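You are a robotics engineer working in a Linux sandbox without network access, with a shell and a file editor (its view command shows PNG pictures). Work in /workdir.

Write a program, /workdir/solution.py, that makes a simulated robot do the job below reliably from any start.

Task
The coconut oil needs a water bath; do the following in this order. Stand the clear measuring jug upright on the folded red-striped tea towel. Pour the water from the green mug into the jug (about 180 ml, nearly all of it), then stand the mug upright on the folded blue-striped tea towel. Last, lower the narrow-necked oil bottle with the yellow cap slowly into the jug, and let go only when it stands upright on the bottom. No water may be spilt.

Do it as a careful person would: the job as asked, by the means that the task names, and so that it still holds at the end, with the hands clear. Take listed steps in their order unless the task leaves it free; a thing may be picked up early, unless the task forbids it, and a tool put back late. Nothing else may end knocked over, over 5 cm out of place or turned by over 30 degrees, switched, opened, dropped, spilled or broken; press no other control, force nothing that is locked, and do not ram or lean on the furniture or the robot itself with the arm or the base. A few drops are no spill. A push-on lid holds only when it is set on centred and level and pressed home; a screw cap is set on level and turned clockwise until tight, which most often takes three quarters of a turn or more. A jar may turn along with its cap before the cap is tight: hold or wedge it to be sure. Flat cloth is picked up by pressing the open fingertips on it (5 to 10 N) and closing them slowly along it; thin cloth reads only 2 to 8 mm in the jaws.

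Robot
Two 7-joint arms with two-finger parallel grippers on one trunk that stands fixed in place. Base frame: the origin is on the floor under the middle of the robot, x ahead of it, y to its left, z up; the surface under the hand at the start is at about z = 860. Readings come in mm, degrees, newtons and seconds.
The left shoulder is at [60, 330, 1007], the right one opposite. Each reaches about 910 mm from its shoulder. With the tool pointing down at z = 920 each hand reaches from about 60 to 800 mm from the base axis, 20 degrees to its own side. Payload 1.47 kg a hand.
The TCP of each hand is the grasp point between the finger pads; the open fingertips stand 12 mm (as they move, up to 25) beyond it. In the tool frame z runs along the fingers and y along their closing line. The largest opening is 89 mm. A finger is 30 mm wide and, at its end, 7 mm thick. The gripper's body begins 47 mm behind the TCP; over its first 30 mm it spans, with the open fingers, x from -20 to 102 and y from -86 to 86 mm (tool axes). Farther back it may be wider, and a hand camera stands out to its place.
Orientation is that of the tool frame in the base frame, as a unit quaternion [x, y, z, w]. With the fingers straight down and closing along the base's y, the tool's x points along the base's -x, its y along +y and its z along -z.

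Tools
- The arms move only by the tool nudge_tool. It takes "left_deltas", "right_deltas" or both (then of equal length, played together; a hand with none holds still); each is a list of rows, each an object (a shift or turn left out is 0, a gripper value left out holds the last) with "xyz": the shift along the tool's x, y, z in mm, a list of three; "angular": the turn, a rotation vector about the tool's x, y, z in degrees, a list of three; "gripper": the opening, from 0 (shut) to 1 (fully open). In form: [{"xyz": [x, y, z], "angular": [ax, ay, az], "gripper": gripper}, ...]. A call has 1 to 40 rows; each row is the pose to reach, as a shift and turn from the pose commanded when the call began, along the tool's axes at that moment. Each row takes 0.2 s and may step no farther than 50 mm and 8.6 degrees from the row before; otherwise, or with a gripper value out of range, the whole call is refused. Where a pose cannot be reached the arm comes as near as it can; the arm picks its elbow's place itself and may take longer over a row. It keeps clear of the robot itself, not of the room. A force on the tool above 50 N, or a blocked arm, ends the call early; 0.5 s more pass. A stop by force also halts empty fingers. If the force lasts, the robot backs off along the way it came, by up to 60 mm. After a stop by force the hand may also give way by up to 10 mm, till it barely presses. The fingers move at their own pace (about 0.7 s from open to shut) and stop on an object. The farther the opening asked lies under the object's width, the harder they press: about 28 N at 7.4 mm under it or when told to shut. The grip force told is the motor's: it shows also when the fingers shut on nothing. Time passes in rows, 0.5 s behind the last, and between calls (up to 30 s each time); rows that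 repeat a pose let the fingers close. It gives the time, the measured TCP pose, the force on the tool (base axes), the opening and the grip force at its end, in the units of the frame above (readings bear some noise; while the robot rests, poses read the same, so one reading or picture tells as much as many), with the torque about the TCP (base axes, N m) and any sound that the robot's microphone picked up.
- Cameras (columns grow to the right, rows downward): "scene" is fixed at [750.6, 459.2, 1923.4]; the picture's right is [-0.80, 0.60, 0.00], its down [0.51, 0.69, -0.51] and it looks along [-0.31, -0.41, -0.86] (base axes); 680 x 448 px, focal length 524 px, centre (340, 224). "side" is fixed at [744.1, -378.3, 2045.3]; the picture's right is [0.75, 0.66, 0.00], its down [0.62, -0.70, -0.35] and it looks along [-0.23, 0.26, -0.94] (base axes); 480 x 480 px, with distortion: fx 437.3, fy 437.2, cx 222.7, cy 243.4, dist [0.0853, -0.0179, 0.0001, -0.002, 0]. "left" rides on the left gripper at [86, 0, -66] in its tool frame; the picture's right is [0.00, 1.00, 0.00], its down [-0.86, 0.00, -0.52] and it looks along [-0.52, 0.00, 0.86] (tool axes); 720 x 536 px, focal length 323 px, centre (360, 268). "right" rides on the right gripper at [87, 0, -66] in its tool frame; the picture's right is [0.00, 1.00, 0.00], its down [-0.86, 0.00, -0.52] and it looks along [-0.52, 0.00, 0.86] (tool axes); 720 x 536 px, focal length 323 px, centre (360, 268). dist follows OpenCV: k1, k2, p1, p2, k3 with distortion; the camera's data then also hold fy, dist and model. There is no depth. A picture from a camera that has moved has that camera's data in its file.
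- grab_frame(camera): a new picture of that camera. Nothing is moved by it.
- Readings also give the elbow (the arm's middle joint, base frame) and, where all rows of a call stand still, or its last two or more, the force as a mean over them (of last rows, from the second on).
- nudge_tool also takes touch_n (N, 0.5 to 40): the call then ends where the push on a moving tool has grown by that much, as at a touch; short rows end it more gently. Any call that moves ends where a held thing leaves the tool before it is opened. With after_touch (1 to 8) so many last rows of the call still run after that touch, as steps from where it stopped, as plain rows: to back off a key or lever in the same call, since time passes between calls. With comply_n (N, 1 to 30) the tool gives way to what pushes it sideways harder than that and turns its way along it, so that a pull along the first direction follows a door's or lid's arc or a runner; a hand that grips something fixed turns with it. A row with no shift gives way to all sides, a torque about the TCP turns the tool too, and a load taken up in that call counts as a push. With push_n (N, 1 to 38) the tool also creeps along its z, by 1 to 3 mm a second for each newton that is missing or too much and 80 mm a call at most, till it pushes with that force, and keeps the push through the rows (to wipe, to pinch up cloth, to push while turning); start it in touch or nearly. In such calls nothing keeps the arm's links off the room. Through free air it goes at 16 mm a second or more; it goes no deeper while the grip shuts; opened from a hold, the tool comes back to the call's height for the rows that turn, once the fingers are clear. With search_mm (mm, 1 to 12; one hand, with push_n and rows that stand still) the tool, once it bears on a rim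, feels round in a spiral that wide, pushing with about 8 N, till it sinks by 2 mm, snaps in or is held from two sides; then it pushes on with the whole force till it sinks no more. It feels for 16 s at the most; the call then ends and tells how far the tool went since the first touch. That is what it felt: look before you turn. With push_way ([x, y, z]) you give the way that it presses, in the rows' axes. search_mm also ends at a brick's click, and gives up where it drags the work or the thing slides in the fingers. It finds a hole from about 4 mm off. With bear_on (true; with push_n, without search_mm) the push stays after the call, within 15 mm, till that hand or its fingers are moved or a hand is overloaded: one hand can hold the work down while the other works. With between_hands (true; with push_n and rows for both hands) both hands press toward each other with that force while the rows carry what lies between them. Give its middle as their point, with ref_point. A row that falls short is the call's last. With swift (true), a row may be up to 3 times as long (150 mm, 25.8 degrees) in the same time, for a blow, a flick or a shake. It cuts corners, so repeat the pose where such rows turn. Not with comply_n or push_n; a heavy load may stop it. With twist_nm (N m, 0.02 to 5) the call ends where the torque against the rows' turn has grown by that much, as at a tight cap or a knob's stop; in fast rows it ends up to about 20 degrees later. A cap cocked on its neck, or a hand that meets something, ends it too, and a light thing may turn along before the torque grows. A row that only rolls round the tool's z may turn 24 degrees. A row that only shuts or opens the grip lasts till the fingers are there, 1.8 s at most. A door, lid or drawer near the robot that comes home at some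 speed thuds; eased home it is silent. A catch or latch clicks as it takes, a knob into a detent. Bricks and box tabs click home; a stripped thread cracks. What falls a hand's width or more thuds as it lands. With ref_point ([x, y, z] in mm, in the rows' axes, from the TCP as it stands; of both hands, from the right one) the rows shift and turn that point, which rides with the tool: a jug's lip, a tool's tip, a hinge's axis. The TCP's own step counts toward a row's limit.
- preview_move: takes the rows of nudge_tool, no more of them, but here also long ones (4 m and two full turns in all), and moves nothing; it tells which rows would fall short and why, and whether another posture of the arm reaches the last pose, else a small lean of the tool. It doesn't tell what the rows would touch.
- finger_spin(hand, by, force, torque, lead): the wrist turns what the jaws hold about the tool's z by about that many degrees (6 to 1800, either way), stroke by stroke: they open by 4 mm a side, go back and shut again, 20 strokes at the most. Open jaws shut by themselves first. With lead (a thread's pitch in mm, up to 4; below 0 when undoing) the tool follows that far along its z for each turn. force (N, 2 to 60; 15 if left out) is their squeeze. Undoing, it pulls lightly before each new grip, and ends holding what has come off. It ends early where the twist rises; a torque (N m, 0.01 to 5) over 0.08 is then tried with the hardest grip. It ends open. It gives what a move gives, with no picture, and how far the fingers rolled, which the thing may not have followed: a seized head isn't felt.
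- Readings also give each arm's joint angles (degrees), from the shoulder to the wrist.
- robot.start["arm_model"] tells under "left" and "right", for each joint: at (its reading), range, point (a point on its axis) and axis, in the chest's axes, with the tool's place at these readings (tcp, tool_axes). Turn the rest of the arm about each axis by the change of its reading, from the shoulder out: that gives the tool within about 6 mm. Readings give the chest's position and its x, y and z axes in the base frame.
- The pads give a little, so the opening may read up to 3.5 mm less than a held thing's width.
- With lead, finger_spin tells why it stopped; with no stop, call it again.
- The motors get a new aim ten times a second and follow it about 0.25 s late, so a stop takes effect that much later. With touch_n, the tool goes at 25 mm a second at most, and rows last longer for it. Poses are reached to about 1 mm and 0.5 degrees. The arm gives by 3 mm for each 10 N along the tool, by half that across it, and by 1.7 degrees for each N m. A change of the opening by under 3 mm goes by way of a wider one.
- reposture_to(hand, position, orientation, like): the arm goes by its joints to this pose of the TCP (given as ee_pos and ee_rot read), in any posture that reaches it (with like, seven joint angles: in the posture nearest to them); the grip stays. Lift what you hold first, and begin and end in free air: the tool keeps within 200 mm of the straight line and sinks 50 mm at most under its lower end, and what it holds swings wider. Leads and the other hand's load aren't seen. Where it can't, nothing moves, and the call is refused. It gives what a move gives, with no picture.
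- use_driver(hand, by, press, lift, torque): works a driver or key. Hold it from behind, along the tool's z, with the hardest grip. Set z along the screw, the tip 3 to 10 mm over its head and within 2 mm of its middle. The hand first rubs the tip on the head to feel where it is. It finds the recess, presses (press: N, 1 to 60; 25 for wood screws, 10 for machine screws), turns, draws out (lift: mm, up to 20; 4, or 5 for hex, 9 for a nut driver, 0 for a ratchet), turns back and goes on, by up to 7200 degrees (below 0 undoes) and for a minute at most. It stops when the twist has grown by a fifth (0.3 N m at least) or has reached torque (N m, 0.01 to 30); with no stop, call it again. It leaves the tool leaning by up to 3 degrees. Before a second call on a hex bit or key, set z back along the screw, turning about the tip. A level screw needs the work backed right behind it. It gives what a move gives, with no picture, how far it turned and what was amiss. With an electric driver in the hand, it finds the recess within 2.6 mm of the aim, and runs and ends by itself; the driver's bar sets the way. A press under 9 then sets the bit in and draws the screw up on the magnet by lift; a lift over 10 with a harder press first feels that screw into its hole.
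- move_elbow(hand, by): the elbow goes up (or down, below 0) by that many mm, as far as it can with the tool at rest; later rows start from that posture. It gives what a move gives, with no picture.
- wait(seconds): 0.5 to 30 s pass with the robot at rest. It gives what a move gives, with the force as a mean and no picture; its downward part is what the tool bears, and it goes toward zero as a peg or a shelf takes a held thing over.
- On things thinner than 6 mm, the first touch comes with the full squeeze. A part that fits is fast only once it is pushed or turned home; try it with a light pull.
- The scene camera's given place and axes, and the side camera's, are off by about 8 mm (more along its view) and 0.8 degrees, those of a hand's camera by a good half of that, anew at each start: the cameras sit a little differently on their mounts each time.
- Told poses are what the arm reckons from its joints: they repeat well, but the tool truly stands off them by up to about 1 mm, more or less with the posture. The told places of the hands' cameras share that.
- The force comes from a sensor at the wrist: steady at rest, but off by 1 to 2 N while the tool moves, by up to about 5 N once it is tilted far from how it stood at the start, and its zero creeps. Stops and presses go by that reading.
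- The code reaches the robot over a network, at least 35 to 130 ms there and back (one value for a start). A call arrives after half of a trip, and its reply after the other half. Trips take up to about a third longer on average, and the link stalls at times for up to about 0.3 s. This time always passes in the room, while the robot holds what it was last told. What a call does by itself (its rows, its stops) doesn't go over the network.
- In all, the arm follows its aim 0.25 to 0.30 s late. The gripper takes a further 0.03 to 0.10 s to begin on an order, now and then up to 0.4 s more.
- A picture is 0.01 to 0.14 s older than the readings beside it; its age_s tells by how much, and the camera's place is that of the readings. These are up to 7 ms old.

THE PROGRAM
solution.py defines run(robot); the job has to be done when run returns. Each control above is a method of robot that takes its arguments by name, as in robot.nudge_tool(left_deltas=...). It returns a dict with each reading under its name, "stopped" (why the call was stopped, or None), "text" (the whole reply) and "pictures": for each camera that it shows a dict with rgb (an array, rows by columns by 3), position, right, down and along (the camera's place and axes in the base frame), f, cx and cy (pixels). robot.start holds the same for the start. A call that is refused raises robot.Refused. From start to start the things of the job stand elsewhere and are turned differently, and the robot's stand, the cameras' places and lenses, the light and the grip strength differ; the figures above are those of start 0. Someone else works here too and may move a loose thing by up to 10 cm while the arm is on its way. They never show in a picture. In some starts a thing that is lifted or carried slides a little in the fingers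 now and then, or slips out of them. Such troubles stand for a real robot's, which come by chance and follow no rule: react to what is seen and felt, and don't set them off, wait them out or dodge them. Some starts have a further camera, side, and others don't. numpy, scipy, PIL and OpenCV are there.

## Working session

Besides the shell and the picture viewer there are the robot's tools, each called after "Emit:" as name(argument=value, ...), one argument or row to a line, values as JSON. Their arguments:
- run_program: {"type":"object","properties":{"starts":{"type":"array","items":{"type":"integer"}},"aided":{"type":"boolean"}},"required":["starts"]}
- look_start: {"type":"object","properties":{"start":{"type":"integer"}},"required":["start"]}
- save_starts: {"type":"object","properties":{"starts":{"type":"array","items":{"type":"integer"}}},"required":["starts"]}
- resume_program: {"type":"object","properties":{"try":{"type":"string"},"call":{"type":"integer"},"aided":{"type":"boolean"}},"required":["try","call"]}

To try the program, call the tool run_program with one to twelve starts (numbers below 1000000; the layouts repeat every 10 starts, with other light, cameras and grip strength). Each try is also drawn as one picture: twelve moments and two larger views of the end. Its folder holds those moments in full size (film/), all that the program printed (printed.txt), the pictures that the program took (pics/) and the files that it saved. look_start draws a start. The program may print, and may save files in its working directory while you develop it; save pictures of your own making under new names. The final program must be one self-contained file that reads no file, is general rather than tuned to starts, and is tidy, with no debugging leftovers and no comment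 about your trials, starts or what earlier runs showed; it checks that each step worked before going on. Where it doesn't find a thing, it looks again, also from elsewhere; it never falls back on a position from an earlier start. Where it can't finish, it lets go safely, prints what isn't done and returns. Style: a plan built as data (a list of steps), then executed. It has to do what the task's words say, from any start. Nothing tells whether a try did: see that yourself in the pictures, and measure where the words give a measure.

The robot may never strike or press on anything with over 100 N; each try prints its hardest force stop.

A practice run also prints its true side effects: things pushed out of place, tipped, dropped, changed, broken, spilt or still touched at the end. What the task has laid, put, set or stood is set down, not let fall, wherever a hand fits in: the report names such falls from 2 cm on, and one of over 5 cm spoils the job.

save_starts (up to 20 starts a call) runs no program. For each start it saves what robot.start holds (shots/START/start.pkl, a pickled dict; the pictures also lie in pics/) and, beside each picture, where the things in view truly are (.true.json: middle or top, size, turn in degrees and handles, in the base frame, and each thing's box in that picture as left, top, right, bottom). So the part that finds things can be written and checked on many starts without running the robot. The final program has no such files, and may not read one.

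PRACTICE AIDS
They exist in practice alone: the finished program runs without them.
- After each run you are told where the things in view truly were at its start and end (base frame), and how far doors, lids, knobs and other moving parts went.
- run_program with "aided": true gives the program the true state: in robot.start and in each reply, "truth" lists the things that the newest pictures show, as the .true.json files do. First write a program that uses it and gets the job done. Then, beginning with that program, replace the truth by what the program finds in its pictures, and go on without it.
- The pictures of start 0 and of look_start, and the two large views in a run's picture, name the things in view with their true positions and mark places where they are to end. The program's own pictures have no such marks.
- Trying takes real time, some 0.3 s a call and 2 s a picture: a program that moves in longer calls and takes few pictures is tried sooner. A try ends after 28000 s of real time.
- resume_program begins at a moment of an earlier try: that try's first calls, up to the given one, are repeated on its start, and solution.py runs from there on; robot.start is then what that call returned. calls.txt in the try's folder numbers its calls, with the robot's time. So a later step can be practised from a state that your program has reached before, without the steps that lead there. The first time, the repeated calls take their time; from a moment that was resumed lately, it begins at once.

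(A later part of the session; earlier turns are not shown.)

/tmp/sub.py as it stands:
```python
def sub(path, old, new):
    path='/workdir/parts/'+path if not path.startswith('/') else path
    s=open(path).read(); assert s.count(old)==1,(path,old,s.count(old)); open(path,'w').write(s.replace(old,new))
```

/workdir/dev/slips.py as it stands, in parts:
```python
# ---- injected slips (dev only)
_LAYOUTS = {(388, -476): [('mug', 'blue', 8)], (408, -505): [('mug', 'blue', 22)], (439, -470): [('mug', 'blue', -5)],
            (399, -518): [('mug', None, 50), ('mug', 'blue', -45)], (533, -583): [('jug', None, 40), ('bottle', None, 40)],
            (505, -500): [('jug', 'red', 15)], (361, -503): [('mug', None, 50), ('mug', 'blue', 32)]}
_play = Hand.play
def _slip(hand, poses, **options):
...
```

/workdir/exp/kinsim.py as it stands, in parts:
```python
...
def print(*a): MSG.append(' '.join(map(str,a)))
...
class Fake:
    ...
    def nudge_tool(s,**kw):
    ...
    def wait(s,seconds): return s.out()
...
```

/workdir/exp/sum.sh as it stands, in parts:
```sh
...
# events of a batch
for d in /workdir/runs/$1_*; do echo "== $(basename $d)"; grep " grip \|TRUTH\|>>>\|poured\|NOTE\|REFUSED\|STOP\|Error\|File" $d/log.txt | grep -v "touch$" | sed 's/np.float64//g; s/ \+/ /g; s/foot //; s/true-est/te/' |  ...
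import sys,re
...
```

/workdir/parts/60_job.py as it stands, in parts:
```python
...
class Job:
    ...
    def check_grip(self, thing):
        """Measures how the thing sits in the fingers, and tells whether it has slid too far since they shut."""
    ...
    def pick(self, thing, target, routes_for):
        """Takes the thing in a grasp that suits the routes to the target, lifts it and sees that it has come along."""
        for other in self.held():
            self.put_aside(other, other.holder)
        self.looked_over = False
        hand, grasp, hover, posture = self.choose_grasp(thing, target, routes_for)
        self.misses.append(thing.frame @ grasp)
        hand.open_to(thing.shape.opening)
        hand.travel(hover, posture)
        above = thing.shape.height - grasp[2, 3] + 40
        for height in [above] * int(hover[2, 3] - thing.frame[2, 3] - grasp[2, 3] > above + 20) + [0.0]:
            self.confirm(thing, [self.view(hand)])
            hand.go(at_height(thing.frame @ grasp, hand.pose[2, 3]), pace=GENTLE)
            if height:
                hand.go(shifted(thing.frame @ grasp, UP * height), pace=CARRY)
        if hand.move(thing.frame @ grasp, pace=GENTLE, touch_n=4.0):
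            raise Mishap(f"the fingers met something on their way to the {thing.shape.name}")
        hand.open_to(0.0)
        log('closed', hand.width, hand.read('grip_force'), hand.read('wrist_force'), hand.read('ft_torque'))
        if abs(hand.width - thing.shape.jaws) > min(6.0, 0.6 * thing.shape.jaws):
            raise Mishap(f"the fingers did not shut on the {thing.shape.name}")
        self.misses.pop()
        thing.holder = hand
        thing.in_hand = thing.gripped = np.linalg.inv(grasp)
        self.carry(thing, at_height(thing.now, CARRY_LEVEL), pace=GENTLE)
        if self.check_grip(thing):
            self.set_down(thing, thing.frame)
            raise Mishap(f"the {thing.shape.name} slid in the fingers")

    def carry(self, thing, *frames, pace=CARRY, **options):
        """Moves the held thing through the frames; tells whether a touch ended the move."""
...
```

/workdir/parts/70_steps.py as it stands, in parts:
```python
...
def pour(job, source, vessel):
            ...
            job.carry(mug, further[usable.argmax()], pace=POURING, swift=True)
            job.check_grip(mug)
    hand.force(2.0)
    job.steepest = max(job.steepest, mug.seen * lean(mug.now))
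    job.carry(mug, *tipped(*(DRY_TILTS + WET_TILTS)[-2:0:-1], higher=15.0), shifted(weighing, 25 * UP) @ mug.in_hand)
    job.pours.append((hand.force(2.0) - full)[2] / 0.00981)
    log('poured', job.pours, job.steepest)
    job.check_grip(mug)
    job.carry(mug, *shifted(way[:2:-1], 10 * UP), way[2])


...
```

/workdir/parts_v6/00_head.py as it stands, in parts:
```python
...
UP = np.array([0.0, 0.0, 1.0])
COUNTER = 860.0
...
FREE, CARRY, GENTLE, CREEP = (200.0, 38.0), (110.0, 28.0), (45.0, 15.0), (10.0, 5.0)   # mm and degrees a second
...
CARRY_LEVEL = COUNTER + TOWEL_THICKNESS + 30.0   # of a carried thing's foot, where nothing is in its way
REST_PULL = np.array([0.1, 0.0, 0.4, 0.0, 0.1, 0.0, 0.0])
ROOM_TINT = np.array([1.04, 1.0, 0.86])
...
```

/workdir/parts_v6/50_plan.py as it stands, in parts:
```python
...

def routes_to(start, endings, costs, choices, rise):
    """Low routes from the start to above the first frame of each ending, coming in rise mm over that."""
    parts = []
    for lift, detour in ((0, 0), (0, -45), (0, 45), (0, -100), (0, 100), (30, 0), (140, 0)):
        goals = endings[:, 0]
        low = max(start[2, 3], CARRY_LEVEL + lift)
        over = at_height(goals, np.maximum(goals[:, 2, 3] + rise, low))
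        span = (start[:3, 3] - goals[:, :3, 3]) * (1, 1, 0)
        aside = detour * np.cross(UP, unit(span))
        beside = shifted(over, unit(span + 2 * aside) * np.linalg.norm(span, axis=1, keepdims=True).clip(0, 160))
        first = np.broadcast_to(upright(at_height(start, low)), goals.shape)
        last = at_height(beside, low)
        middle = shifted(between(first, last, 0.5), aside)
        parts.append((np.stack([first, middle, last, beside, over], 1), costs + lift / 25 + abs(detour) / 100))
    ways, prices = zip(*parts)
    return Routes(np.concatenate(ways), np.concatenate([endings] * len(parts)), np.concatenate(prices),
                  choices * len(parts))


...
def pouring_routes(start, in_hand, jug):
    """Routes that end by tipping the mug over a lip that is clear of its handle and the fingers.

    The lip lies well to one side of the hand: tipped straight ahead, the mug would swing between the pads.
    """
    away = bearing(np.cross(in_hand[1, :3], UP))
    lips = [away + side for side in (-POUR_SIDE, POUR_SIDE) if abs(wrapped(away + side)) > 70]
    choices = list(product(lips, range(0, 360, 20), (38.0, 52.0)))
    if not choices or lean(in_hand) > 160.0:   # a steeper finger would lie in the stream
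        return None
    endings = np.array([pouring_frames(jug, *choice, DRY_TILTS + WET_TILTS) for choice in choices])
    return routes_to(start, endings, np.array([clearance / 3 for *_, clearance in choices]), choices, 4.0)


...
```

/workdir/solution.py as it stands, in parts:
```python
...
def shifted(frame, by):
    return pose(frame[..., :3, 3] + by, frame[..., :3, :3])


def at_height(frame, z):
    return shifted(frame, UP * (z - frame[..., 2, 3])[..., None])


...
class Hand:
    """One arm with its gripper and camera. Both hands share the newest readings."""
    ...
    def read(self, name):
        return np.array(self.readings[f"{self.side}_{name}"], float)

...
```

View /workdir/viz/a.png

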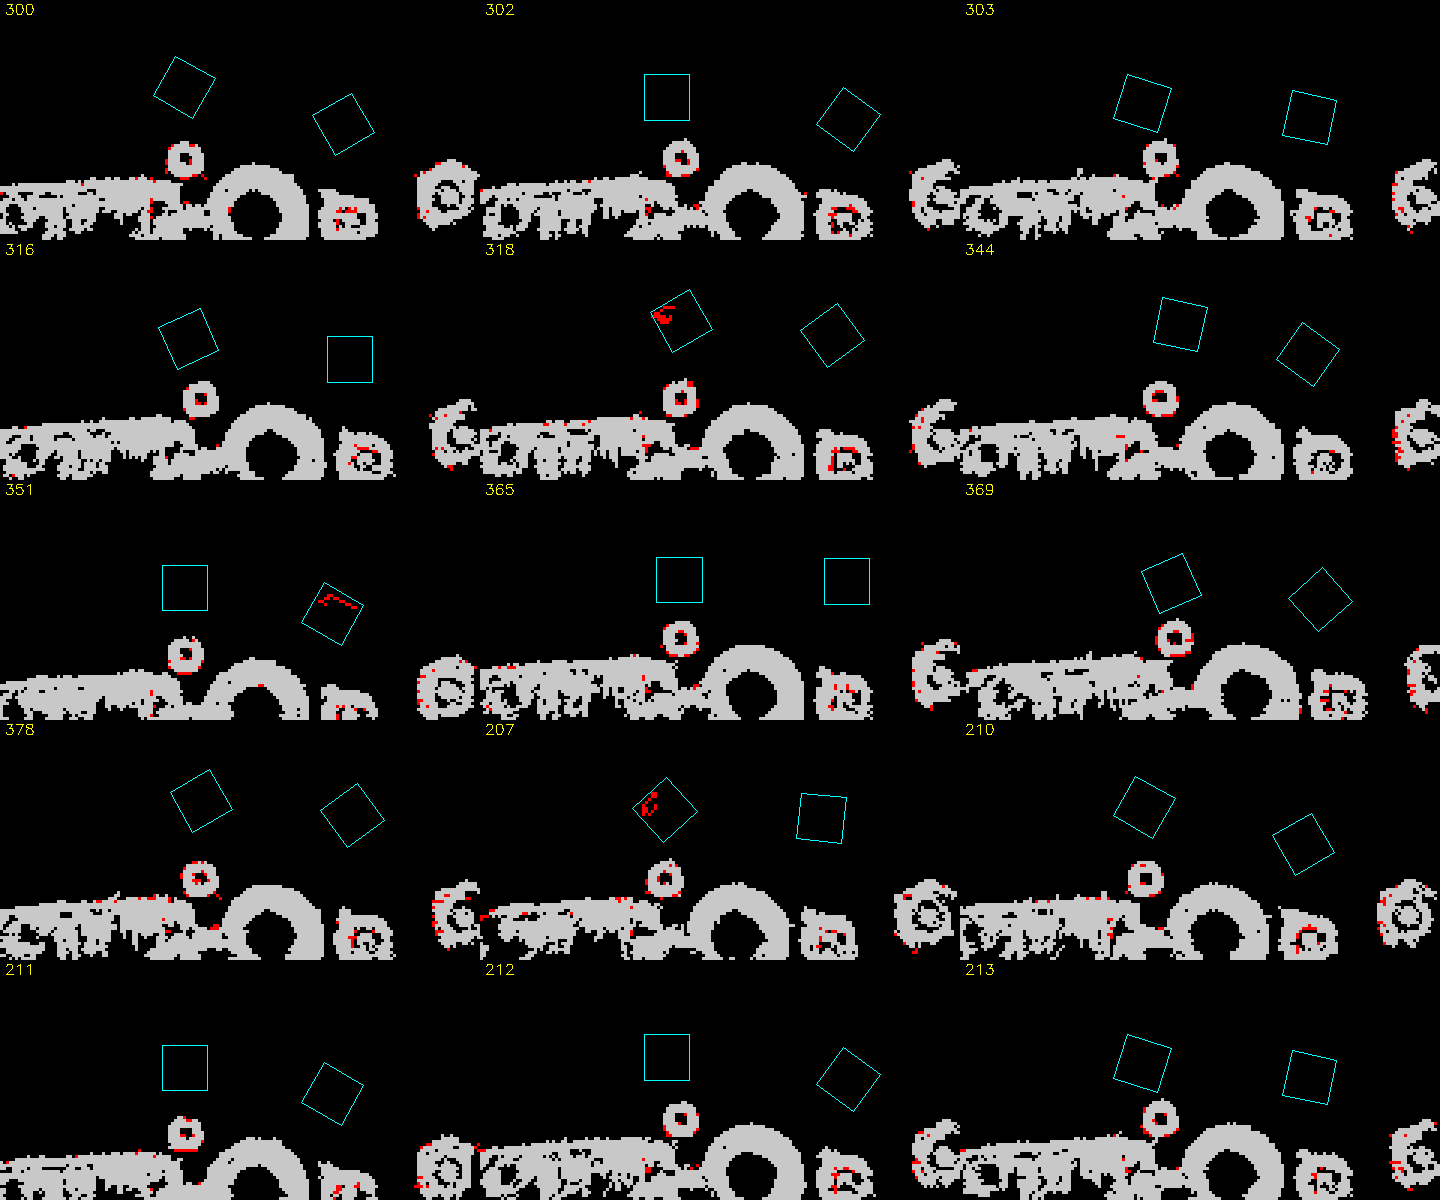

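```bash
cd /workdir; rm -rf parts_v7; cp -r parts parts_v7; python3 - <<'E'
exec(open('/tmp/sub.py').read())
sub('00_head.py', '''REST_PULL =''', '''LEAST_LIFT = 26.0         # enough for the full mug over bare counter: the less it can fall, the less it can spill
REST_PULL =''')
sub('50_plan.py', '''def routes_to(start, endings, costs, choices, rise):''', '''def routes_to(start, endings, costs, choices, rise, level=CARRY_LEVEL):''')
sub('50_plan.py', '''low = max(start[2, 3], CARRY_LEVEL + lift)''', '''low = max(start[2, 3], level + lift)''')
sub('50_plan.py', '''    return routes_to(start, endings, np.array([clearance / 3 for *_, clearance in choices]), choices, 4.0)
''', '''    costs = np.array([clearance / 3 for *_, clearance in choices])
    return routes_to(start, endings, costs, choices, 4.0, COUNTER + LEAST_LIFT)
''')
sub('60_job.py', '''        self.carry(thing, at_height(thing.now, CARRY_LEVEL), pace=GENTLE)
        if self.check_grip(thing):''', '''        self.carry(thing, shifted(thing.now, LEAST_LIFT * UP), pace=GENTLE)
        if self.check_grip(thing):''')
sub('70_steps.py', '''10 * UP), way[2])''', '''10 * UP), shifted(way[2], 20 * UP))''')
s=open('/workdir/dev/slips.py').read()
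a=s.index('_LAYOUTS = '); b=s.index('_play = Hand.play')
open('/workdir/dev/slips2.py','w').write(s[:a]+'''_LAYOUTS = {(388, -476): [('mug', None, 8)], (408, -505): [('mug', None, 120)], (439, -470): [('mug', None, 30)],
            (399, -518): [('mug', None, 50)], (533, -583): [('mug', None, 80)], (505, -500): [('mug', None, 100)], (369, -459): [('mug', None, 60)]}
'''+s[b:])
E
cat parts/*.py dev/hooks.py dev/slips2.py > solution.py; python3 -c "import ast;ast.parse(open('solution.py').read())"; awk 'length>120 {print FILENAME": "FNR}' parts/*.py; export OMP_NUM_THREADS=1; sed -n 1,200p exp/kinsim.py | grep -n "CARRY_LEVEL\|argv" ; timeout 300 python3 exp/kinsim.py 0 10 2>&1 | tail -14 | cut -c1-200
```

```text
73:    for seed in range(int(sys.argv[1]),int(sys.argv[2])):
0 OK  mug [ 531. -532.] -74 red [ 390. -186.] lj:0.4 rm:21.4 lm:0.4 rb:6.7  8s
1 OK  mug [ 423. -517.] 140 red [ 460. -182.] lj:0.6 rm:21.7 lm:0.4 rb:2.4  7s
2 OK  mug [ 445. -488.] 109 red [ 425. -177.] lj:0.5 rm:22.4 lm:0.5 rb:7.2  8s
3 OK  mug [ 407. -501.] -115 red [ 445. -191.] lj:0.5 rm:21.0 lm:0.4 rb:7.5  9s
4 OK  mug [ 382. -445.] -133 red [381. -67.] lj:0.4 rm:21.3 lm:0.4 rb:inf lb:2.4  9s
5 OK  mug [ 520. -569.] -47 red [ 433. -137.] lj:0.5 rm:22.3 lm:0.4 rb:8.3  7s
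6 OK  mug [ 377. -492.] 55 red [ 429. -170.] lj:0.4 rm:20.9 lm:0.4 rb:7.8  9s
7 OK  mug [ 510. -482.] -104 red [ 398. -182.] lj:0.4 rm:21.1 lm:0.5 rb:7.2  9s
8 OK  mug [ 376. -492.] -144 red [ 370. -127.] lj:0.4 rm:22.4 lm:0.4 rb:9.2  8s
9 OK  mug [ 485. -409.] -22 red [446. -94.] lj:0.4 rm:21.8 lm:0.4 rb:2.3  8s
```

Emit:
run_program(
  starts=[318,300,219,201,202,83,214,215,206,207],
  aided=true,
)

```text
start 318: the program ran to its end; ended at 480 s after 281 calls; force stops 0; side effects: none; picture: runs/034_start318/film.png
truly, at the start (base frame, mm): measuring jug middle [369.0, 124.0, 932.0], turned 104.0 degrees; folded tea towel middle [370.0, -127.0, 868.0], turned 33.0 degrees; mug middle [361.0, -503.0, 907.0], turned -144.0 degrees; folded tea towel middle [419.0, 373.0, 868.0], turned 128.0 degrees; oil bottle middle [730.0, -97.0, 960.0], turned -86.0 degrees; jug top [373.0, 110.0, 864.0], turned 104.0 degrees
truly, at the end (base frame, mm): measuring jug middle [367.0, -114.0, 949.0], turned 104.0 degrees; folded tea towel middle [370.0, -128.0, 868.0], turned 33.0 degrees; mug middle [402.0, 372.0, 924.0], turned -170.0 degrees; folded tea towel middle [419.0, 373.0, 868.0], turned 128.0 degrees; oil bottle middle [370.0, -130.0, 981.0], turned -86.0 degrees; jug top [370.0, -129.0, 881.0], turned 104.0 degrees; oil bottle cap middle [370.0, -130.0, 1076.0], turned -86.0 degrees
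truly, parts that move: beater turns from 0 (shut) to 360 (open) degrees: -0 at the start, -0 to -0 on the way, -0 at the end; grinder speed dial turns from 0 (shut) to 120 (open) degrees: 0 at the start, 0 to 0 on the way, 0 at the end
VARIANT []
stand the mug on the blue towel: the mug has been moved
All is done.
real 1305 cpu 36 MB 377

start 300: the program ran to its end; ended at 530 s after 322 calls; force stops 0; side effects: none; picture: runs/034_start300/film.png
truly, at the start (base frame, mm): measuring jug middle [462.0, 93.0, 932.0], turned 162.0 degrees; folded tea towel middle [390.0, -186.0, 868.0], turned -29.0 degrees; mug middle [536.0, -550.0, 907.0], turned -74.0 degrees; folded tea towel middle [513.0, 342.0, 868.0], turned 121.0 degrees; oil bottle middle [730.0, -147.0, 960.0], turned -86.0 degrees; jug top [476.0, 89.0, 864.0], turned 162.0 degrees
truly, at the end (base frame, mm): measuring jug middle [377.0, -181.0, 949.0], turned 162.0 degrees; folded tea towel middle [390.0, -188.0, 868.0], turned -28.0 degrees; mug middle [534.0, 345.0, 924.0], turned 0.0 degrees; folded tea towel middle [513.0, 342.0, 868.0], turned 121.0 degrees; oil bottle middle [395.0, -187.0, 981.0], turned -86.0 degrees; jug top [390.0, -185.0, 881.0], turned 162.0 degrees; oil bottle cap middle [395.0, -187.0, 1076.0], turned -86.0 degrees
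truly, parts that move: beater turns from 0 (shut) to 360 (open) degrees: -0 at the start, -0 to -0 on the way, -0 at the end; grinder speed dial turns from 0 (shut) to 120 (open) degrees: 0 at the start, 0 to 0 on the way, 0 at the end; drive coupler turns from 0 (shut) to 360 (open) degrees: 0 at the start, 0 to 0 on the way, 0 at the end
VARIANT []
pour the mug's water into the jug: the mug slid in the fingers
All is done.
real 1457 cpu 43 MB 385

start 219: the program ran to its end; ended at 523 s after 328 calls; force stops 0; side effects: none; picture: runs/034_start219/film.png
truly, at the start (base frame, mm): measuring jug middle [421.0, 171.0, 932.0], turned 99.0 degrees; folded tea towel middle [446.0, -94.0, 868.0], turned -156.0 degrees; mug middle [503.0, -416.0, 907.0], turned -22.0 degrees; folded tea towel middle [500.0, 401.0, 868.0], turned -137.0 degrees; oil bottle middle [602.0, 40.0, 960.0], turned 21.0 degrees; jug top [423.0, 157.0, 864.0], turned 99.0 degrees; oil bottle cap middle [602.0, 40.0, 1055.0], turned 21.0 degrees; tea cup middle [737.0, -162.0, 1068.0], turned -176.0 degrees
truly, at the end (base frame, mm): measuring jug middle [442.0, -82.0, 949.0], turned 98.0 degrees; folded tea towel middle [447.0, -95.0, 868.0], turned -156.0 degrees; mug middle [512.0, 389.0, 924.0], turned -40.0 degrees; folded tea towel middle [500.0, 401.0, 868.0], turned -136.0 degrees; oil bottle middle [445.0, -94.0, 981.0], turned 21.0 degrees; jug top [444.0, -96.0, 881.0], turned 98.0 degrees; oil bottle cap middle [445.0, -94.0, 1076.0], turned 21.0 degrees
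truly, parts that move: beater turns from 0 (shut) to 360 (open) degrees: -0 at the start, -0 to -0 on the way, -0 at the end
VARIANT []
pour the mug's water into the jug: the mug slid down in the fingers
All is done.
real 1414 cpu 42 MB 391

start 201: the program ran to its end; ended at 518 s after 323 calls; force stops 0; side effects: none; picture: runs/034_start201/film.png
truly, at the start (base frame, mm): measuring jug middle [591.0, 88.0, 932.0], turned -91.0 degrees; folded tea towel middle [460.0, -182.0, 868.0], turned 94.0 degrees; mug middle [408.0, -505.0, 907.0], turned 140.0 degrees; folded tea towel middle [549.0, 308.0, 868.0], turned 151.0 degrees; oil bottle middle [659.0, -60.0, 960.0], turned -13.0 degrees; jug top [591.0, 103.0, 864.0], turned -91.0 degrees; oil bottle cap middle [659.0, -60.0, 1055.0], turned -13.0 degrees
truly, at the end (base frame, mm): measuring jug middle [457.0, -199.0, 949.0], turned -94.0 degrees; folded tea towel middle [461.0, -184.0, 868.0], turned 94.0 degrees; mug middle [534.0, 309.0, 924.0], turned -179.0 degrees; folded tea towel middle [550.0, 308.0, 868.0], turned 150.0 degrees; oil bottle middle [457.0, -183.0, 981.0], turned -13.0 degrees; jug top [458.0, -184.0, 881.0], turned -94.0 degrees; oil bottle cap middle [457.0, -183.0, 1076.0], turned -13.0 degrees
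truly, parts that move: beater turns from 0 (shut) to 360 (open) degrees: -0 at the start, -0 to -0 on the way, -0 at the end; grinder speed dial turns from 0 (shut) to 120 (open) degrees: 0 at the start, 0 to 0 on the way, 0 at the end
VARIANT [('mug', None, 120)]
INJECT slip ('mug', None, 120) [473.7 147.1 907.2]
stand the mug on the blue towel: the mug slid down in the fingers
All is done.
real 1388 cpu 36 MB 397

start 202: the program ran to its end; ended at 775 s after 479 calls; force stops 0; side effects: none; picture: runs/034_start202/film.png
truly, at the start (base frame, mm): measuring jug middle [429.0, 136.0, 932.0], turned 88.0 degrees; folded tea towel middle [425.0, -177.0, 868.0], turned 179.0 degrees; mug middle [439.0, -470.0, 907.0], turned 109.0 degrees; folded tea towel middle [498.0, 428.0, 868.0], turned -39.0 degrees; oil bottle middle [730.0, -97.0, 960.0], turned -86.0 degrees; jug top [428.0, 121.0, 864.0], turned 88.0 degrees; oil bottle cap middle [730.0, -97.0, 1055.0], turned -86.0 degrees; tea cup middle [737.0, -212.0, 1068.0], turned -176.0 degrees
truly, at the end (base frame, mm): measuring jug middle [423.0, -163.0, 949.0], turned 91.0 degrees; folded tea towel middle [426.0, -178.0, 868.0], turned 179.0 degrees; mug middle [516.0, 424.0, 924.0], turned -20.0 degrees; folded tea towel middle [499.0, 428.0, 868.0], turned -39.0 degrees; oil bottle middle [423.0, -181.0, 981.0], turned -86.0 degrees; jug top [423.0, -178.0, 881.0], turned 91.0 degrees; oil bottle cap middle [423.0, -181.0, 1076.0], turned -86.0 degrees
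truly, parts that move: beater turns from 0 (shut) to 360 (open) degrees: -0 at the start, -0 to -0 on the way, -0 at the end; drive coupler turns from 0 (shut) to 360 (open) degrees: 0 at the start, 0 to 0 on the way, 0 at the end; grinder speed dial turns from 0 (shut) to 120 (open) degrees: 0 at the start, 0 to 0 on the way, 0 at the end
VARIANT [('mug', None, 30)]
pour the mug's water into the jug: the mug slid in the fingers
INJECT slip ('mug', None, 30) [ 449.5 -458.4  886.5]
pour the mug's water into the jug: the mug slid down in the fingers
pour the mug's water into the jug: the mug slid down in the fingers
pour the mug's water into the jug: the mug slid in the fingers
All is done.
real 1864 cpu 58 MB 386

start 83: the program ran to its end; ended at 336 s after 220 calls; force stops 0; side effects: mug green broken; spilled 200 ml or g; something was spilt; picture: runs/034_start83/film.png
truly, at the start (base frame, mm): measuring jug middle [456.0, 135.0, 932.0], turned 166.0 degrees; folded tea towel middle [445.0, -191.0, 868.0], turned -20.0 degrees; mug middle [399.0, -518.0, 907.0], turned -115.0 degrees; folded tea towel middle [493.0, 360.0, 868.0], turned -13.0 degrees; oil bottle middle [730.0, -97.0, 960.0], turned -86.0 degrees; jug top [470.0, 132.0, 864.0], turned 166.0 degrees
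truly, at the end (base frame, mm): measuring jug middle [433.0, -185.0, 949.0], turned 167.0 degrees; folded tea towel middle [447.0, -193.0, 868.0], turned -20.0 degrees; mug middle [7982.0, -34066.0, -60035.0], turned -18.0 degrees; folded tea towel middle [493.0, 360.0, 868.0], turned -13.0 degrees; oil bottle middle [730.0, -97.0, 960.0], turned -86.0 degrees; jug top [447.0, -188.0, 881.0], turned 167.0 degrees
VARIANT [('mug', None, 50)]
INJECT slip ('mug', None, 50) [ 420.4 -451.2  886. ]
pour the mug's water into the jug: the mug slipped out of the fingers
look for what is missing: the mug is not seen standing
look for what is missing: the mug is not seen standing
look for what is missing: the mug is not seen standing
look for what is missing: the mug is not seen standing
look for what is missing: the mug is not seen standing
look for what is missing: the mug is not seen standing
look for what is missing: the mug is not seen standing
look for what is missing: the mug is not seen standing
Not done: look for what is missing; stand the jug on the red towel; pour the mug's water into the jug; stand the mug on the blue towel; lower the bottle into the jug; take the hands clear and look it all over
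real 1325 cpu 34 MB 388

start 214: the program ran to its end; ended at 574 s after 370 calls; force stops 0; side effects: none; picture: runs/034_start214/film.png
truly, at the start (base frame, mm): measuring jug middle [455.0, 134.0, 932.0], turned -166.0 degrees; folded tea towel middle [381.0, -67.0, 868.0], turned 77.0 degrees; mug middle [369.0, -459.0, 907.0], turned -133.0 degrees; folded tea towel middle [480.0, 357.0, 868.0], turned 144.0 degrees; oil bottle middle [564.0, -25.0, 960.0], turned -40.0 degrees; jug top [469.0, 138.0, 864.0], turned -166.0 degrees; oil bottle cap middle [564.0, -25.0, 1055.0], turned -40.0 degrees; tea cup middle [737.0, -212.0, 1068.0], turned -176.0 degrees; small dip bowl middle [625.0, -136.0, 879.0], turned -84.0 degrees
truly, at the end (base frame, mm): measuring jug middle [368.0, -69.0, 949.0], turned -166.0 degrees; folded tea towel middle [381.0, -68.0, 868.0], turned 78.0 degrees; mug middle [465.0, 360.0, 924.0], turned -180.0 degrees; folded tea towel middle [480.0, 357.0, 868.0], turned 144.0 degrees; oil bottle middle [386.0, -65.0, 981.0], turned -40.0 degrees; jug top [382.0, -65.0, 881.0], turned -166.0 degrees; oil bottle cap middle [386.0, -65.0, 1076.0], turned -40.0 degrees
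truly, parts that move: beater turns from 0 (shut) to 360 (open) degrees: -0 at the start, -0 to -0 on the way, -0 at the end
VARIANT [('mug', None, 60)]
INJECT slip ('mug', None, 60) [ 388.7 -378.2  885.6]
pour the mug's water into the jug: the mug slid down in the fingers
pour the mug's water into the jug: the mug slid in the fingers
All is done.
real 1471 cpu 49 MB 392

start 215: the program ran to its end; ended at 657 s after 387 calls; force stops 0; side effects: none; picture: runs/034_start215/film.png
truly, at the start (base frame, mm): measuring jug middle [385.0, 155.0, 932.0], turned 119.0 degrees; folded tea towel middle [433.0, -137.0, 868.0], turned 93.0 degrees; mug middle [533.0, -583.0, 907.0], turned -47.0 degrees; folded tea towel middle [439.0, 421.0, 868.0], turned 95.0 degrees; oil bottle middle [730.0, -97.0, 960.0], turned -86.0 degrees; jug top [392.0, 142.0, 864.0], turned 119.0 degrees
truly, at the end (base frame, mm): measuring jug middle [426.0, -122.0, 949.0], turned 118.0 degrees; folded tea towel middle [432.0, -138.0, 868.0], turned 93.0 degrees; mug middle [458.0, 404.0, 924.0], turned -44.0 degrees; folded tea towel middle [438.0, 422.0, 868.0], turned 95.0 degrees; oil bottle middle [434.0, -136.0, 981.0], turned -86.0 degrees; jug top [433.0, -135.0, 881.0], turned 118.0 degrees; oil bottle cap middle [434.0, -136.0, 1076.0], turned -86.0 degrees
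truly, parts that move: beater turns from 0 (shut) to 360 (open) degrees: -0 at the start, -0 to -0 on the way, -0 at the end; grinder speed dial turns from 0 (shut) to 120 (open) degrees: 0 at the start, 0 to 0 on the way, 0 at the end; drive coupler turns from 0 (shut) to 360 (open) degrees: 0 at the start, 0 to 0 on the way, 0 at the end
VARIANT [('mug', None, 80)]
INJECT slip ('mug', None, 80) [ 503.7 -485.   886. ]
pour the mug's water into the jug: the mug slid down in the fingers
pour the mug's water into the jug: the mug slid in the fingers
All is done.
real 1707 cpu 47 MB 389

start 206: the program ran to its end; ended at 542 s after 327 calls; force stops 0; side effects: none; picture: runs/034_start206/film.png
truly, at the start (base frame, mm): measuring jug middle [483.0, 80.0, 932.0], turned 160.0 degrees; folded tea towel middle [429.0, -170.0, 868.0], turned 23.0 degrees; mug middle [388.0, -476.0, 907.0], turned 55.0 degrees; folded tea towel middle [499.0, 366.0, 868.0], turned -93.0 degrees; oil bottle middle [730.0, -97.0, 960.0], turned -86.0 degrees; jug top [497.0, 75.0, 864.0], turned 160.0 degrees; tea cup middle [737.0, -212.0, 1068.0], turned -176.0 degrees; oil bottle cap middle [730.0, -97.0, 1055.0], turned -86.0 degrees; small dip bowl middle [625.0, -136.0, 879.0], turned -84.0 degrees
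truly, at the end (base frame, mm): measuring jug middle [415.0, -165.0, 949.0], turned 159.0 degrees; folded tea towel middle [429.0, -171.0, 868.0], turned 23.0 degrees; mug middle [520.0, 366.0, 924.0], turned 0.0 degrees; folded tea towel middle [499.0, 366.0, 868.0], turned -93.0 degrees; oil bottle middle [428.0, -172.0, 981.0], turned -86.0 degrees; jug top [428.0, -170.0, 881.0], turned 159.0 degrees; oil bottle cap middle [428.0, -172.0, 1076.0], turned -86.0 degrees
truly, parts that move: beater turns from 0 (shut) to 360 (open) degrees: -0 at the start, -0 to -0 on the way, -0 at the end; grinder speed dial turns from 0 (shut) to 120 (open) degrees: 0 at the start, 0 to 0 on the way, 0 at the end
VARIANT [('mug', None, 8)]
INJECT slip ('mug', None, 8) [ 378.5 -479.6  885.9]
pour the mug's water into the jug: the mug slid down in the fingers
All is done.
real 1589 cpu 42 MB 389

start 207: the program ran to its end; ended at 526 s after 340 calls; force stops 0; side effects: none; picture: runs/034_start207/film.png
truly, at the start (base frame, mm): measuring jug middle [430.0, 103.0, 932.0], turned 127.0 degrees; folded tea towel middle [398.0, -182.0, 868.0], turned 45.0 degrees; mug middle [505.0, -500.0, 907.0], turned -104.0 degrees; folded tea towel middle [426.0, 333.0, 868.0], turned 175.0 degrees; oil bottle middle [730.0, -147.0, 960.0], turned -86.0 degrees; jug top [439.0, 91.0, 864.0], turned 127.0 degrees; oil bottle cap middle [730.0, -147.0, 1055.0], turned -86.0 degrees; tea cup middle [737.0, -262.0, 1068.0], turned -176.0 degrees; small dip bowl middle [625.0, -186.0, 879.0], turned -84.0 degrees
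truly, at the end (base frame, mm): measuring jug middle [388.0, -172.0, 949.0], turned 130.0 degrees; folded tea towel middle [399.0, -181.0, 868.0], turned 45.0 degrees; mug middle [448.0, 339.0, 924.0], turned 0.0 degrees; folded tea towel middle [426.0, 333.0, 868.0], turned 175.0 degrees; oil bottle middle [397.0, -185.0, 981.0], turned -116.0 degrees; jug top [398.0, -183.0, 881.0], turned 130.0 degrees; oil bottle cap middle [397.0, -185.0, 1076.0], turned -116.0 degrees
truly, parts that move: beater turns from 0 (shut) to 360 (open) degrees: -0 at the start, -0 to -0 on the way, -0 at the end
VARIANT [('mug', None, 100)]
stand the jug on the red towel: the jug has been moved
INJECT slip ('mug', None, 100) [ 423.4 -427.9  886.8]
pour the mug's water into the jug: the mug slid down in the fingers
All is done.
real 1463 cpu 43 MB 386
```

```bash
cd /workdir; f() { sed 's/np.float64//g; s/ J \[.*//; s/\([0-9]\.[0-9]\)[0-9]\{6,\}/\1/g; s/  */ /g' | grep -v "scores\|towel \|spot \|handle " | cut -c1-170; }; echo == 83; grep -B12 -A8 "INJECT" runs/034_start83/log.txt | f; sed -n '118,130p' runs/034_start83/calls.txt; for s in 300 219; do echo == $s; grep -B13 ">>> pour" runs/034_start$s/log.txt | f; done; ls runs/034_start83/film
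```

```text
== 83
[204s #115 v33] closed 77.30 23.1 [ 2.1 1.6 -2. ] [-0.1 0.2 0.1] 
[206s #116 v33] carried False 77.30 mug foot [ 407. -502. 886.] tilt 1 | true-est [ 0.1 -0.2 -0.5] tilt 0
[206s #117 v34] grip mug foot [ 406. -503. 886.] tilt 1 | true-est [ 0.3 1.2 -1. ] tilt 0 0.95 ((0.1), (0.9)) 
[206s #119 v36] carry 20.59 ((120.0), 120, 38.0) 886.00 
>>> INJECT slip ('mug', None, 50) [ 420.4 -451.2 886. ]
 NOTE #122 heard crash
[216s #123 v36] carried True 0.00 mug foot [ 420. -452. 886.] tilt 0 | true-est [ 7552.4 -33597.8 -60968.8] tilt 114
>>> pour the mug's water into the jug: the mug slipped out of the fingers
[222s #126 v36] STEP look for what is missing 
118 206.1 s grab_frame
119 206.3 s grab_frame
120 211.8 s nudge_tool
121 212.8 s nudge_tool
122 214.3 s nudge_tool
123 215.5 s wait
124 216.6 s nudge_tool
125 219.3 s nudge_tool
126 221.6 s nudge_tool
127 223.5 s nudge_tool
128 223.6 s grab_frame
129 225.7 s nudge_tool
130 225.8 s grab_frame
== 300
[205s #124 v38] grip mug foot [ 471. -389. 878.] tilt 4 | true-est [-0.3 -0.5 1.2] tilt 6 0.93 ((14.4), (5.9)) 
[207s #125 v38] carried False 77.50 mug foot [ 474. -382. 886.] tilt 0 | true-est [-0.3 -0.1 0.9] tilt 2
[210s #126 v38] carried False 77.50 mug foot [ 475. -383. 1053.] tilt 0 | true-est [-0.8 -0.6 1.3] tilt 1
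[210s #127 v39] grip mug foot [ 475. -383. 1053.] tilt 1 | true-est [ 0.1 -0.6 1.4] tilt 1 0.94 ((14.9), (5.5)) 
[210s #127 v39] carry -4.69 (4, 0) 1052.81 
[213s #128 v39] carried False 77.50 mug foot [ 426. -455. 1053.] tilt 0 | true-est [0.3 0.1 1.4] tilt 2
[213s #129 v40] grip mug foot [ 426. -455. 1055.] tilt 1 | true-est [-1.1 0.1 0.2] tilt 2 0.94 ((12.9), (7.1)) 
[215s #130 v40] carried False 77.50 mug foot [ 426. -454. 1055.] tilt 0 | true-est [-1. -0.7 -0.2] tilt 0
[224s #132 v40] carried False 77.50 mug foot [ 426. -456. 870.] tilt 0 | true-est [-1.7 0. 0. ] tilt 0
 STOP #134 stopped in row 8 (right hand): touch
[228s #135 v40] carried True 77.50 mug foot [ 426. -456. 860.] tilt 0 | true-est [-0.7 -0.1 0.4] tilt 0
[230s #137 v41] grip mug foot [ 426. -456. 860.] tilt 0 | true-est [-1.6 -0.1 0.2] tilt 0 0.95 ((12.7), (7.2)) 
[230s #137 v41] down 0.35 True 
>>> pour the mug's water into the jug: the mug slid in the fingers
== 219
[206s #124 v36] carry 21.52 ((240.0), 200, 38.0) 886.00 
 STOP #125 stopped in row 4 (right hand): touch
[210s #126 v36] carried True 78.00 mug foot [ 483. -394. 886.] tilt 0 | true-est [ -7.1 3.3 -26.3] tilt 0
[210s #127 v37] grip mug foot [ 475. -390. 860.] tilt 1 | true-est [ 2.5 -0.7 -1.3] tilt 0 0.92 ((28.4), (1.2)) 
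[212s #128 v37] carried False 78.00 mug foot [ 475. -390. 861.] tilt 0 | true-est [ 2.8 -0.5 -0.2] tilt 1
[215s #130 v37] carried False 78.00 mug foot [ 475. -390. 861.] tilt 0 | true-est [ 1.9 -0.5 -0.1] tilt 1
 STOP #132 stopped in row 3 (right hand): touch
[218s #133 v37] carried True 78.00 mug foot [ 475. -390. 861.] tilt 0 | true-est [ 2.8 -0.4 -0.1] tilt 1
[221s #135 v37] carried False 78.00 mug foot [ 475. -390. 861.] tilt 0 | true-est [ 2.5 -0.3 -0.4] tilt 1
[224s #137 v37] carried False 78.00 mug foot [ 475. -390. 861.] tilt 0 | true-est [ 2.5 -0.4 -0.4] tilt 1
[225s #139 v38] grip mug foot [ 475. -390. 861.] tilt 0 | true-est [ 2.2 -0.2 -0.8] tilt 1 0.91 ((27.9), (1.2)) 
[225s #139 v38] down 1.28 True 
>>> pour the mug's water into the jug: the mug slid down in the fingers
00_0s.png
01_20s.png
02_46s.png
03_65s.png
04_89s.png
05_109s.png
06_145s.png
07_172s.png
08_206s.png
09_242s.png
10_302s.png
11_336s.png
```

View /workdir/runs/034_start83/film.png

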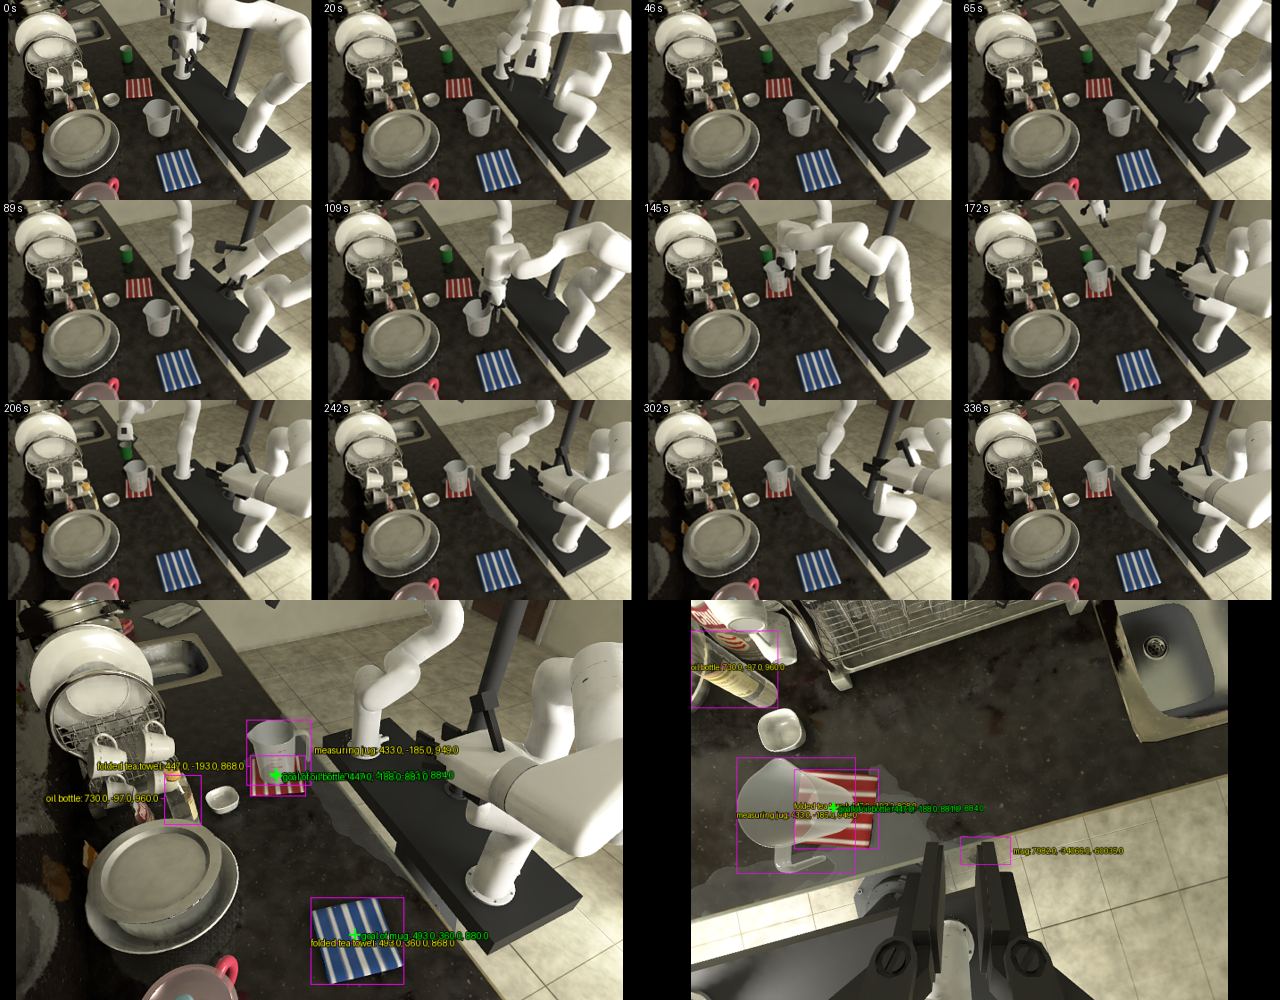

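```bash
cd /workdir; f() { sed 's/np.float64//g; s/ J \[.*//; s/\([0-9]\.[0-9]\)[0-9]\{6,\}/\1/g; s/  */ /g; s/true-est/te/' | cut -c1-130; }; for s in 202 214 215; do echo == $s; sed -n '/STEP pour/,/poured/p' runs/034_start$s/log.txt | grep " grip \|>>>\|closed\|TRUTH\| grasp " | f | head -26; done
cat > solution.py <<'E'
def run(robot):
    def show(reply):
        print([(x["centre"], x["tilt"]) for x in reply.get("truth") or [] if x["name"] == "mug"], reply["right_width"], reply["right_ee_pos"], reply["right_wrist_force"], reply.get("heard"))
    show(robot.start)
    robot.grab_frame(camera="right")
    show(robot.wait(seconds=0.5))
    robot.grab_frame(camera="right")
    robot.grab_frame(camera="left")
    show(robot.wait(seconds=1.0))
    robot.grab_frame(camera="right")
    show(robot.nudge_tool(right_deltas=[{"gripper": 0.0}]))
    robot.grab_frame(camera="right")
E
```

```text
== 202
[183s #108 v31] grasp right mug 10 22.40 [ 445.3 -487. 932.6] az -71 pitch 55 ((120.0), 140, 38.0) 
[208s #119 v33] closed 77.30 27.9 [ 0.2 0.2 -0.5] [-0. 0. 0.] 
[210s #121 v34] grip mug foot [ 447. -490. 865.] tilt 1 | te [ 0.2 -1.8 -1.6] tilt 0 0.93 ((21.0), (1.2)) 
[220s #129 v35] grip mug foot [ 447. -488. 862.] tilt 0 | te [ 0.2 -2.8 -1.1] tilt 1 0.93 ((20.9), (0.8)) 
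>>> pour the mug's water into the jug: the mug slid in the fingers
[262s #158 v41] grasp right mug 10 22.35 [ 447.4 -489. 932.6] az -71 pitch 55 ((120.0), 140, 38.0) 
[286s #169 v43] closed 77.30 27.9 [ 0.4 0.2 -0.3] [-0. 0. 0.] 
[288s #171 v44] grip mug foot [ 448. -488. 886.] tilt 1 | te [-0. -2.5 -0.6] tilt 0 0.95 ((2.4), (1.5)) 
>>> INJECT slip ('mug', None, 30) [ 449.5 -458.4 886.5]
[296s #178 v47] grip mug foot [ 450. -459. 861.] tilt 0 | te [-1.5 -1.7 -1.8] tilt 0 0.94 ((24.6), (1.4)) 
[308s #188 v48] grip mug foot [ 450. -460. 862.] tilt 1 | te [-1.5 -2.8 -1.5] tilt 0 0.94 ((24.0), (2.3)) 
>>> pour the mug's water into the jug: the mug slid down in the fingers
[333s #205 v54] grasp right mug 10 22.18 [ 447.5 -459. 932.6] az -95 pitch 55 ((120.0), 100, 38.0) 
[354s #214 v56] closed 77.30 28.4 [-0.2 0.2 -0.4] [-0.1 0. -0. ] 
[356s #216 v57] grip mug foot [ 450. -459. 886.] tilt 1 | te [-1.6 -1.7 -0.7] tilt 0 0.94 ((0.8), (1.2)) 
[368s #222 v60] grip mug foot [ 437. -391. 860.] tilt 1 | te [-1.2 -1.2 -0.1] tilt 0 0.91 ((28.9), (1.8)) 
[383s #234 v61] grip mug foot [ 437. -391. 858.] tilt 3 | te [ 1.5 -1.7 1. ] tilt 0 0.90 ((32.4), (5.3)) 
>>> pour the mug's water into the jug: the mug slid down in the fingers
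[430s #268 v67] grasp right mug 10 21.70 [ 437.5 -390.4 932.6] az 160 pitch 55 ((120.0), 100, 38.0) 
[452s #279 v69] closed 77.30 27.7 [-0.6 0.4 0. ] [-0.1 -0.1 0. ] 
[454s #281 v70] grip mug foot [ 433. -387. 860.] tilt 1 | te [-1. -1.2 -0.9] tilt 0 0.91 ((26.8), (0.7)) 
[468s #292 v71] grip mug foot [ 436. -390. 859.] tilt 2 | te [ 0.8 -1.3 1. ] tilt 1 0.91 ((29.3), (2.9)) 
>>> pour the mug's water into the jug: the mug slid in the fingers
[494s #311 v77] grasp right mug 10 21.70 [ 435.6 -389.3 932.6] az 160 pitch 55 ((120.0), 100, 38.0) 
[516s #322 v79] closed 77.30 28.3 [-1. -1.6 0.8] [-0. -0. 0.] 
[518s #324 v80] grip mug foot [ 437. -390. 886.] tilt 2 | te [-1.3 -0.3 -1.6] tilt 0 0.89 ((0.6), (2.1)) 
== 214
[173s #108 v31] grasp right mug 10 21.34 [ 382.8 -445.6 932.6] az -162 pitch 55 ((-90.0), 140, 38.0) 
[192s #117 v33] closed 78.00 27.8 [0.8 0.4 0.1] [-0.1 0.1 -0. ] 
[194s #119 v34] grip mug foot [ 380. -446. 885.] tilt 1 | te [0.2 1.6 0.7] tilt 0 0.93 ((1.1), (1.1)) 
>>> INJECT slip ('mug', None, 60) [ 388.7 -378.2 885.6]
[202s #126 v37] grip mug foot [ 392. -376. 861.] tilt 0 | te [-1. 0.5 -0.6] tilt 0 0.96 ((26.7), (1.1)) 
[218s #138 v38] grip mug foot [ 391. -377. 861.] tilt 0 | te [-0.9 1.1 -1.4] tilt 0 0.96 ((26.7), (1.5)) 
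>>> pour the mug's water into the jug: the mug slid down in the fingers
[260s #169 v44] grasp right mug 10 21.31 [ 391.5 -375.5 932.6] az -162 pitch 55 ((-90.0), 140, 38.0) 
[277s #177 v46] closed 78.00 28.3 [ 0.7 -0.7 0.2] [ 0.1 0.1 -0.1] 
[280s #179 v47] grip mug foot [ 393. -376. 864.] tilt 0 | te [-2.1 1.1 -1. ] tilt 1 0.94 ((22.7), (0.1)) 
[290s #187 v48] grip mug foot [ 390. -377. 860.] tilt 1 | te [-1.7 1.3 -0.2] tilt 0 0.94 ((22.6), (0.1)) 
>>> pour the mug's water into the jug: the mug slid in the fingers
[316s #206 v54] grasp right mug 10 21.31 [ 390.1 -374.4 932.6] az -164 pitch 55 ((-90.0), 140, 38.0) 
[333s #214 v56] closed 78.00 27.5 [-0.7 -2.3 3.3] [ 0.1 0.1 -0. ] 
[335s #216 v57] grip mug foot [ 389. -374. 884.] tilt 0 | te [0.1 0.9 1.6] tilt 0 0.94 ((2.1), (0.6)) 
[347s #223 v60] grip mug foot [ 403. -259. 1054.] tilt 1 | te [-0.2 0.4 0.5] tilt 1 0.95 ((1.5), (1.4)) 
[350s #227 v63] grip mug foot [ 424. -100. 1053.] tilt 0 | te [0.4 0.8 0.9] tilt 1 0.95 ((1.3), (1.1)) 
[357s #231 v64] grip mug foot [ 458. -127. 1062.] tilt 29 | te [0.1 0.1 0.8] tilt 30 0.98 ((1.7), (1.5)) 
[363s #236 v66] grip mug foot [ 452. -129. 1124.] tilt 106 | te [ 0.4 -0.2 -0.7] tilt 107 0.97 ((1.1), (4.8)) 
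== 215
[180s #104 v31] grasp right mug 6 22.50 [ 521.4 -569.1 932.6] az -77 pitch 55 ((-90.0), 100, 38.0) 
[201s #114 v33] closed 78.10 20.9 [1.1 1.1 0.6] [-0.1 0.1 -0.1] 
[203s #116 v34] grip mug foot [ 521. -570. 886.] tilt 1 | te [-0.3 0.2 0.5] tilt 0 0.95 ((1.4), (0.8)) 
>>> INJECT slip ('mug', None, 80) [ 503.7 -485. 886. ]
[213s #123 v37] grip mug foot [ 508. -477. 859.] tilt 1 | te [0.1 0.4 0.1] tilt 0 0.93 ((28.1), (0.2)) 
[229s #135 v38] grip mug foot [ 509. -477. 860.] tilt 1 | te [0.3 1.3 1.2] tilt 0 0.92 ((28.2), (0.4)) 
>>> pour the mug's water into the jug: the mug slid down in the fingers
[275s #165 v44] grasp right mug 10 21.75 [ 508.3 -476.4 932.6] az 88 pitch 55 ((120.0), 120, 38.0) 
[301s #178 v46] closed 77.00 21.2 [-3.2 -1.3 0.4] [ 0.2 -0.2 -0.2] 
[302s #180 v47] grip mug foot [ 509. -476. 885.] tilt 0 | te [-0.7 0.1 1.2] tilt 0 0.94 ((0.8), (0.0)) 
[310s #185 v50] grip mug foot [ 435. -415. 881.] tilt 7 | te [ 0.1 -0.5 0.5] tilt 7 0.92 ((7.1), (7.1)) 
[320s #189 v51] grip mug foot [ 434. -342. 1047.] tilt 4 | te [-0.7 -0.4 0.3] tilt 5 0.91 ((13.9), (11.7)) 
[324s #192 v52] grip mug foot [ 391. -385. 1047.] tilt 1 | te [-0.6 0.2 0.1] tilt 1 0.91 ((13.6), (12.2)) 
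[345s #202 v53] grip mug foot [ 393. -385. 860.] tilt 1 | te [-1.4 0. 0.6] tilt 0 0.92 ((13.8), (11.6)) 
>>> pour the mug's water into the jug: the mug slid in the fingers
[372s #221 v59] grasp right mug 10 21.05 [ 391.7 -383. 932.6] az 180 pitch 55 ((120.0), 120, 38.0) 
[392s #230 v61] closed 77.00 21.2 [ 2.3 -1.6 0.4] [ 0. 0.1 -0. ] 
[394s #232 v62] grip mug foot [ 390. -383. 883.] tilt 1 | te [ 1. -0. 2.] tilt 0 0.87 ((3.3), (1.3)) 
[404s #239 v65] grip mug foot [ 406. -333. 1055.] tilt 2 | te [ 0.8 -0.7 1.3] tilt 1 0.88 ((1.7), (0.8)) 
[409s #244 v68] grip mug foot [ 463. -182. 1053.] tilt 1 | te [ 0.4 -1. 1.2] tilt 1 0.89 ((1.4), (0.1)) 
[416s #248 v69] grip mug foot [ 483. -217. 1063.] tilt 30 | te [0.5 0.4 1. ] tilt 30 0.93 ((1.0), (0.0)) 
[422s #253 v71] grip mug foot [ 480. -217. 1127.] tilt 107 | te [-0.1 0.5 -0.7] tilt 108 0.94 ((0.2), (1.2)) 
```

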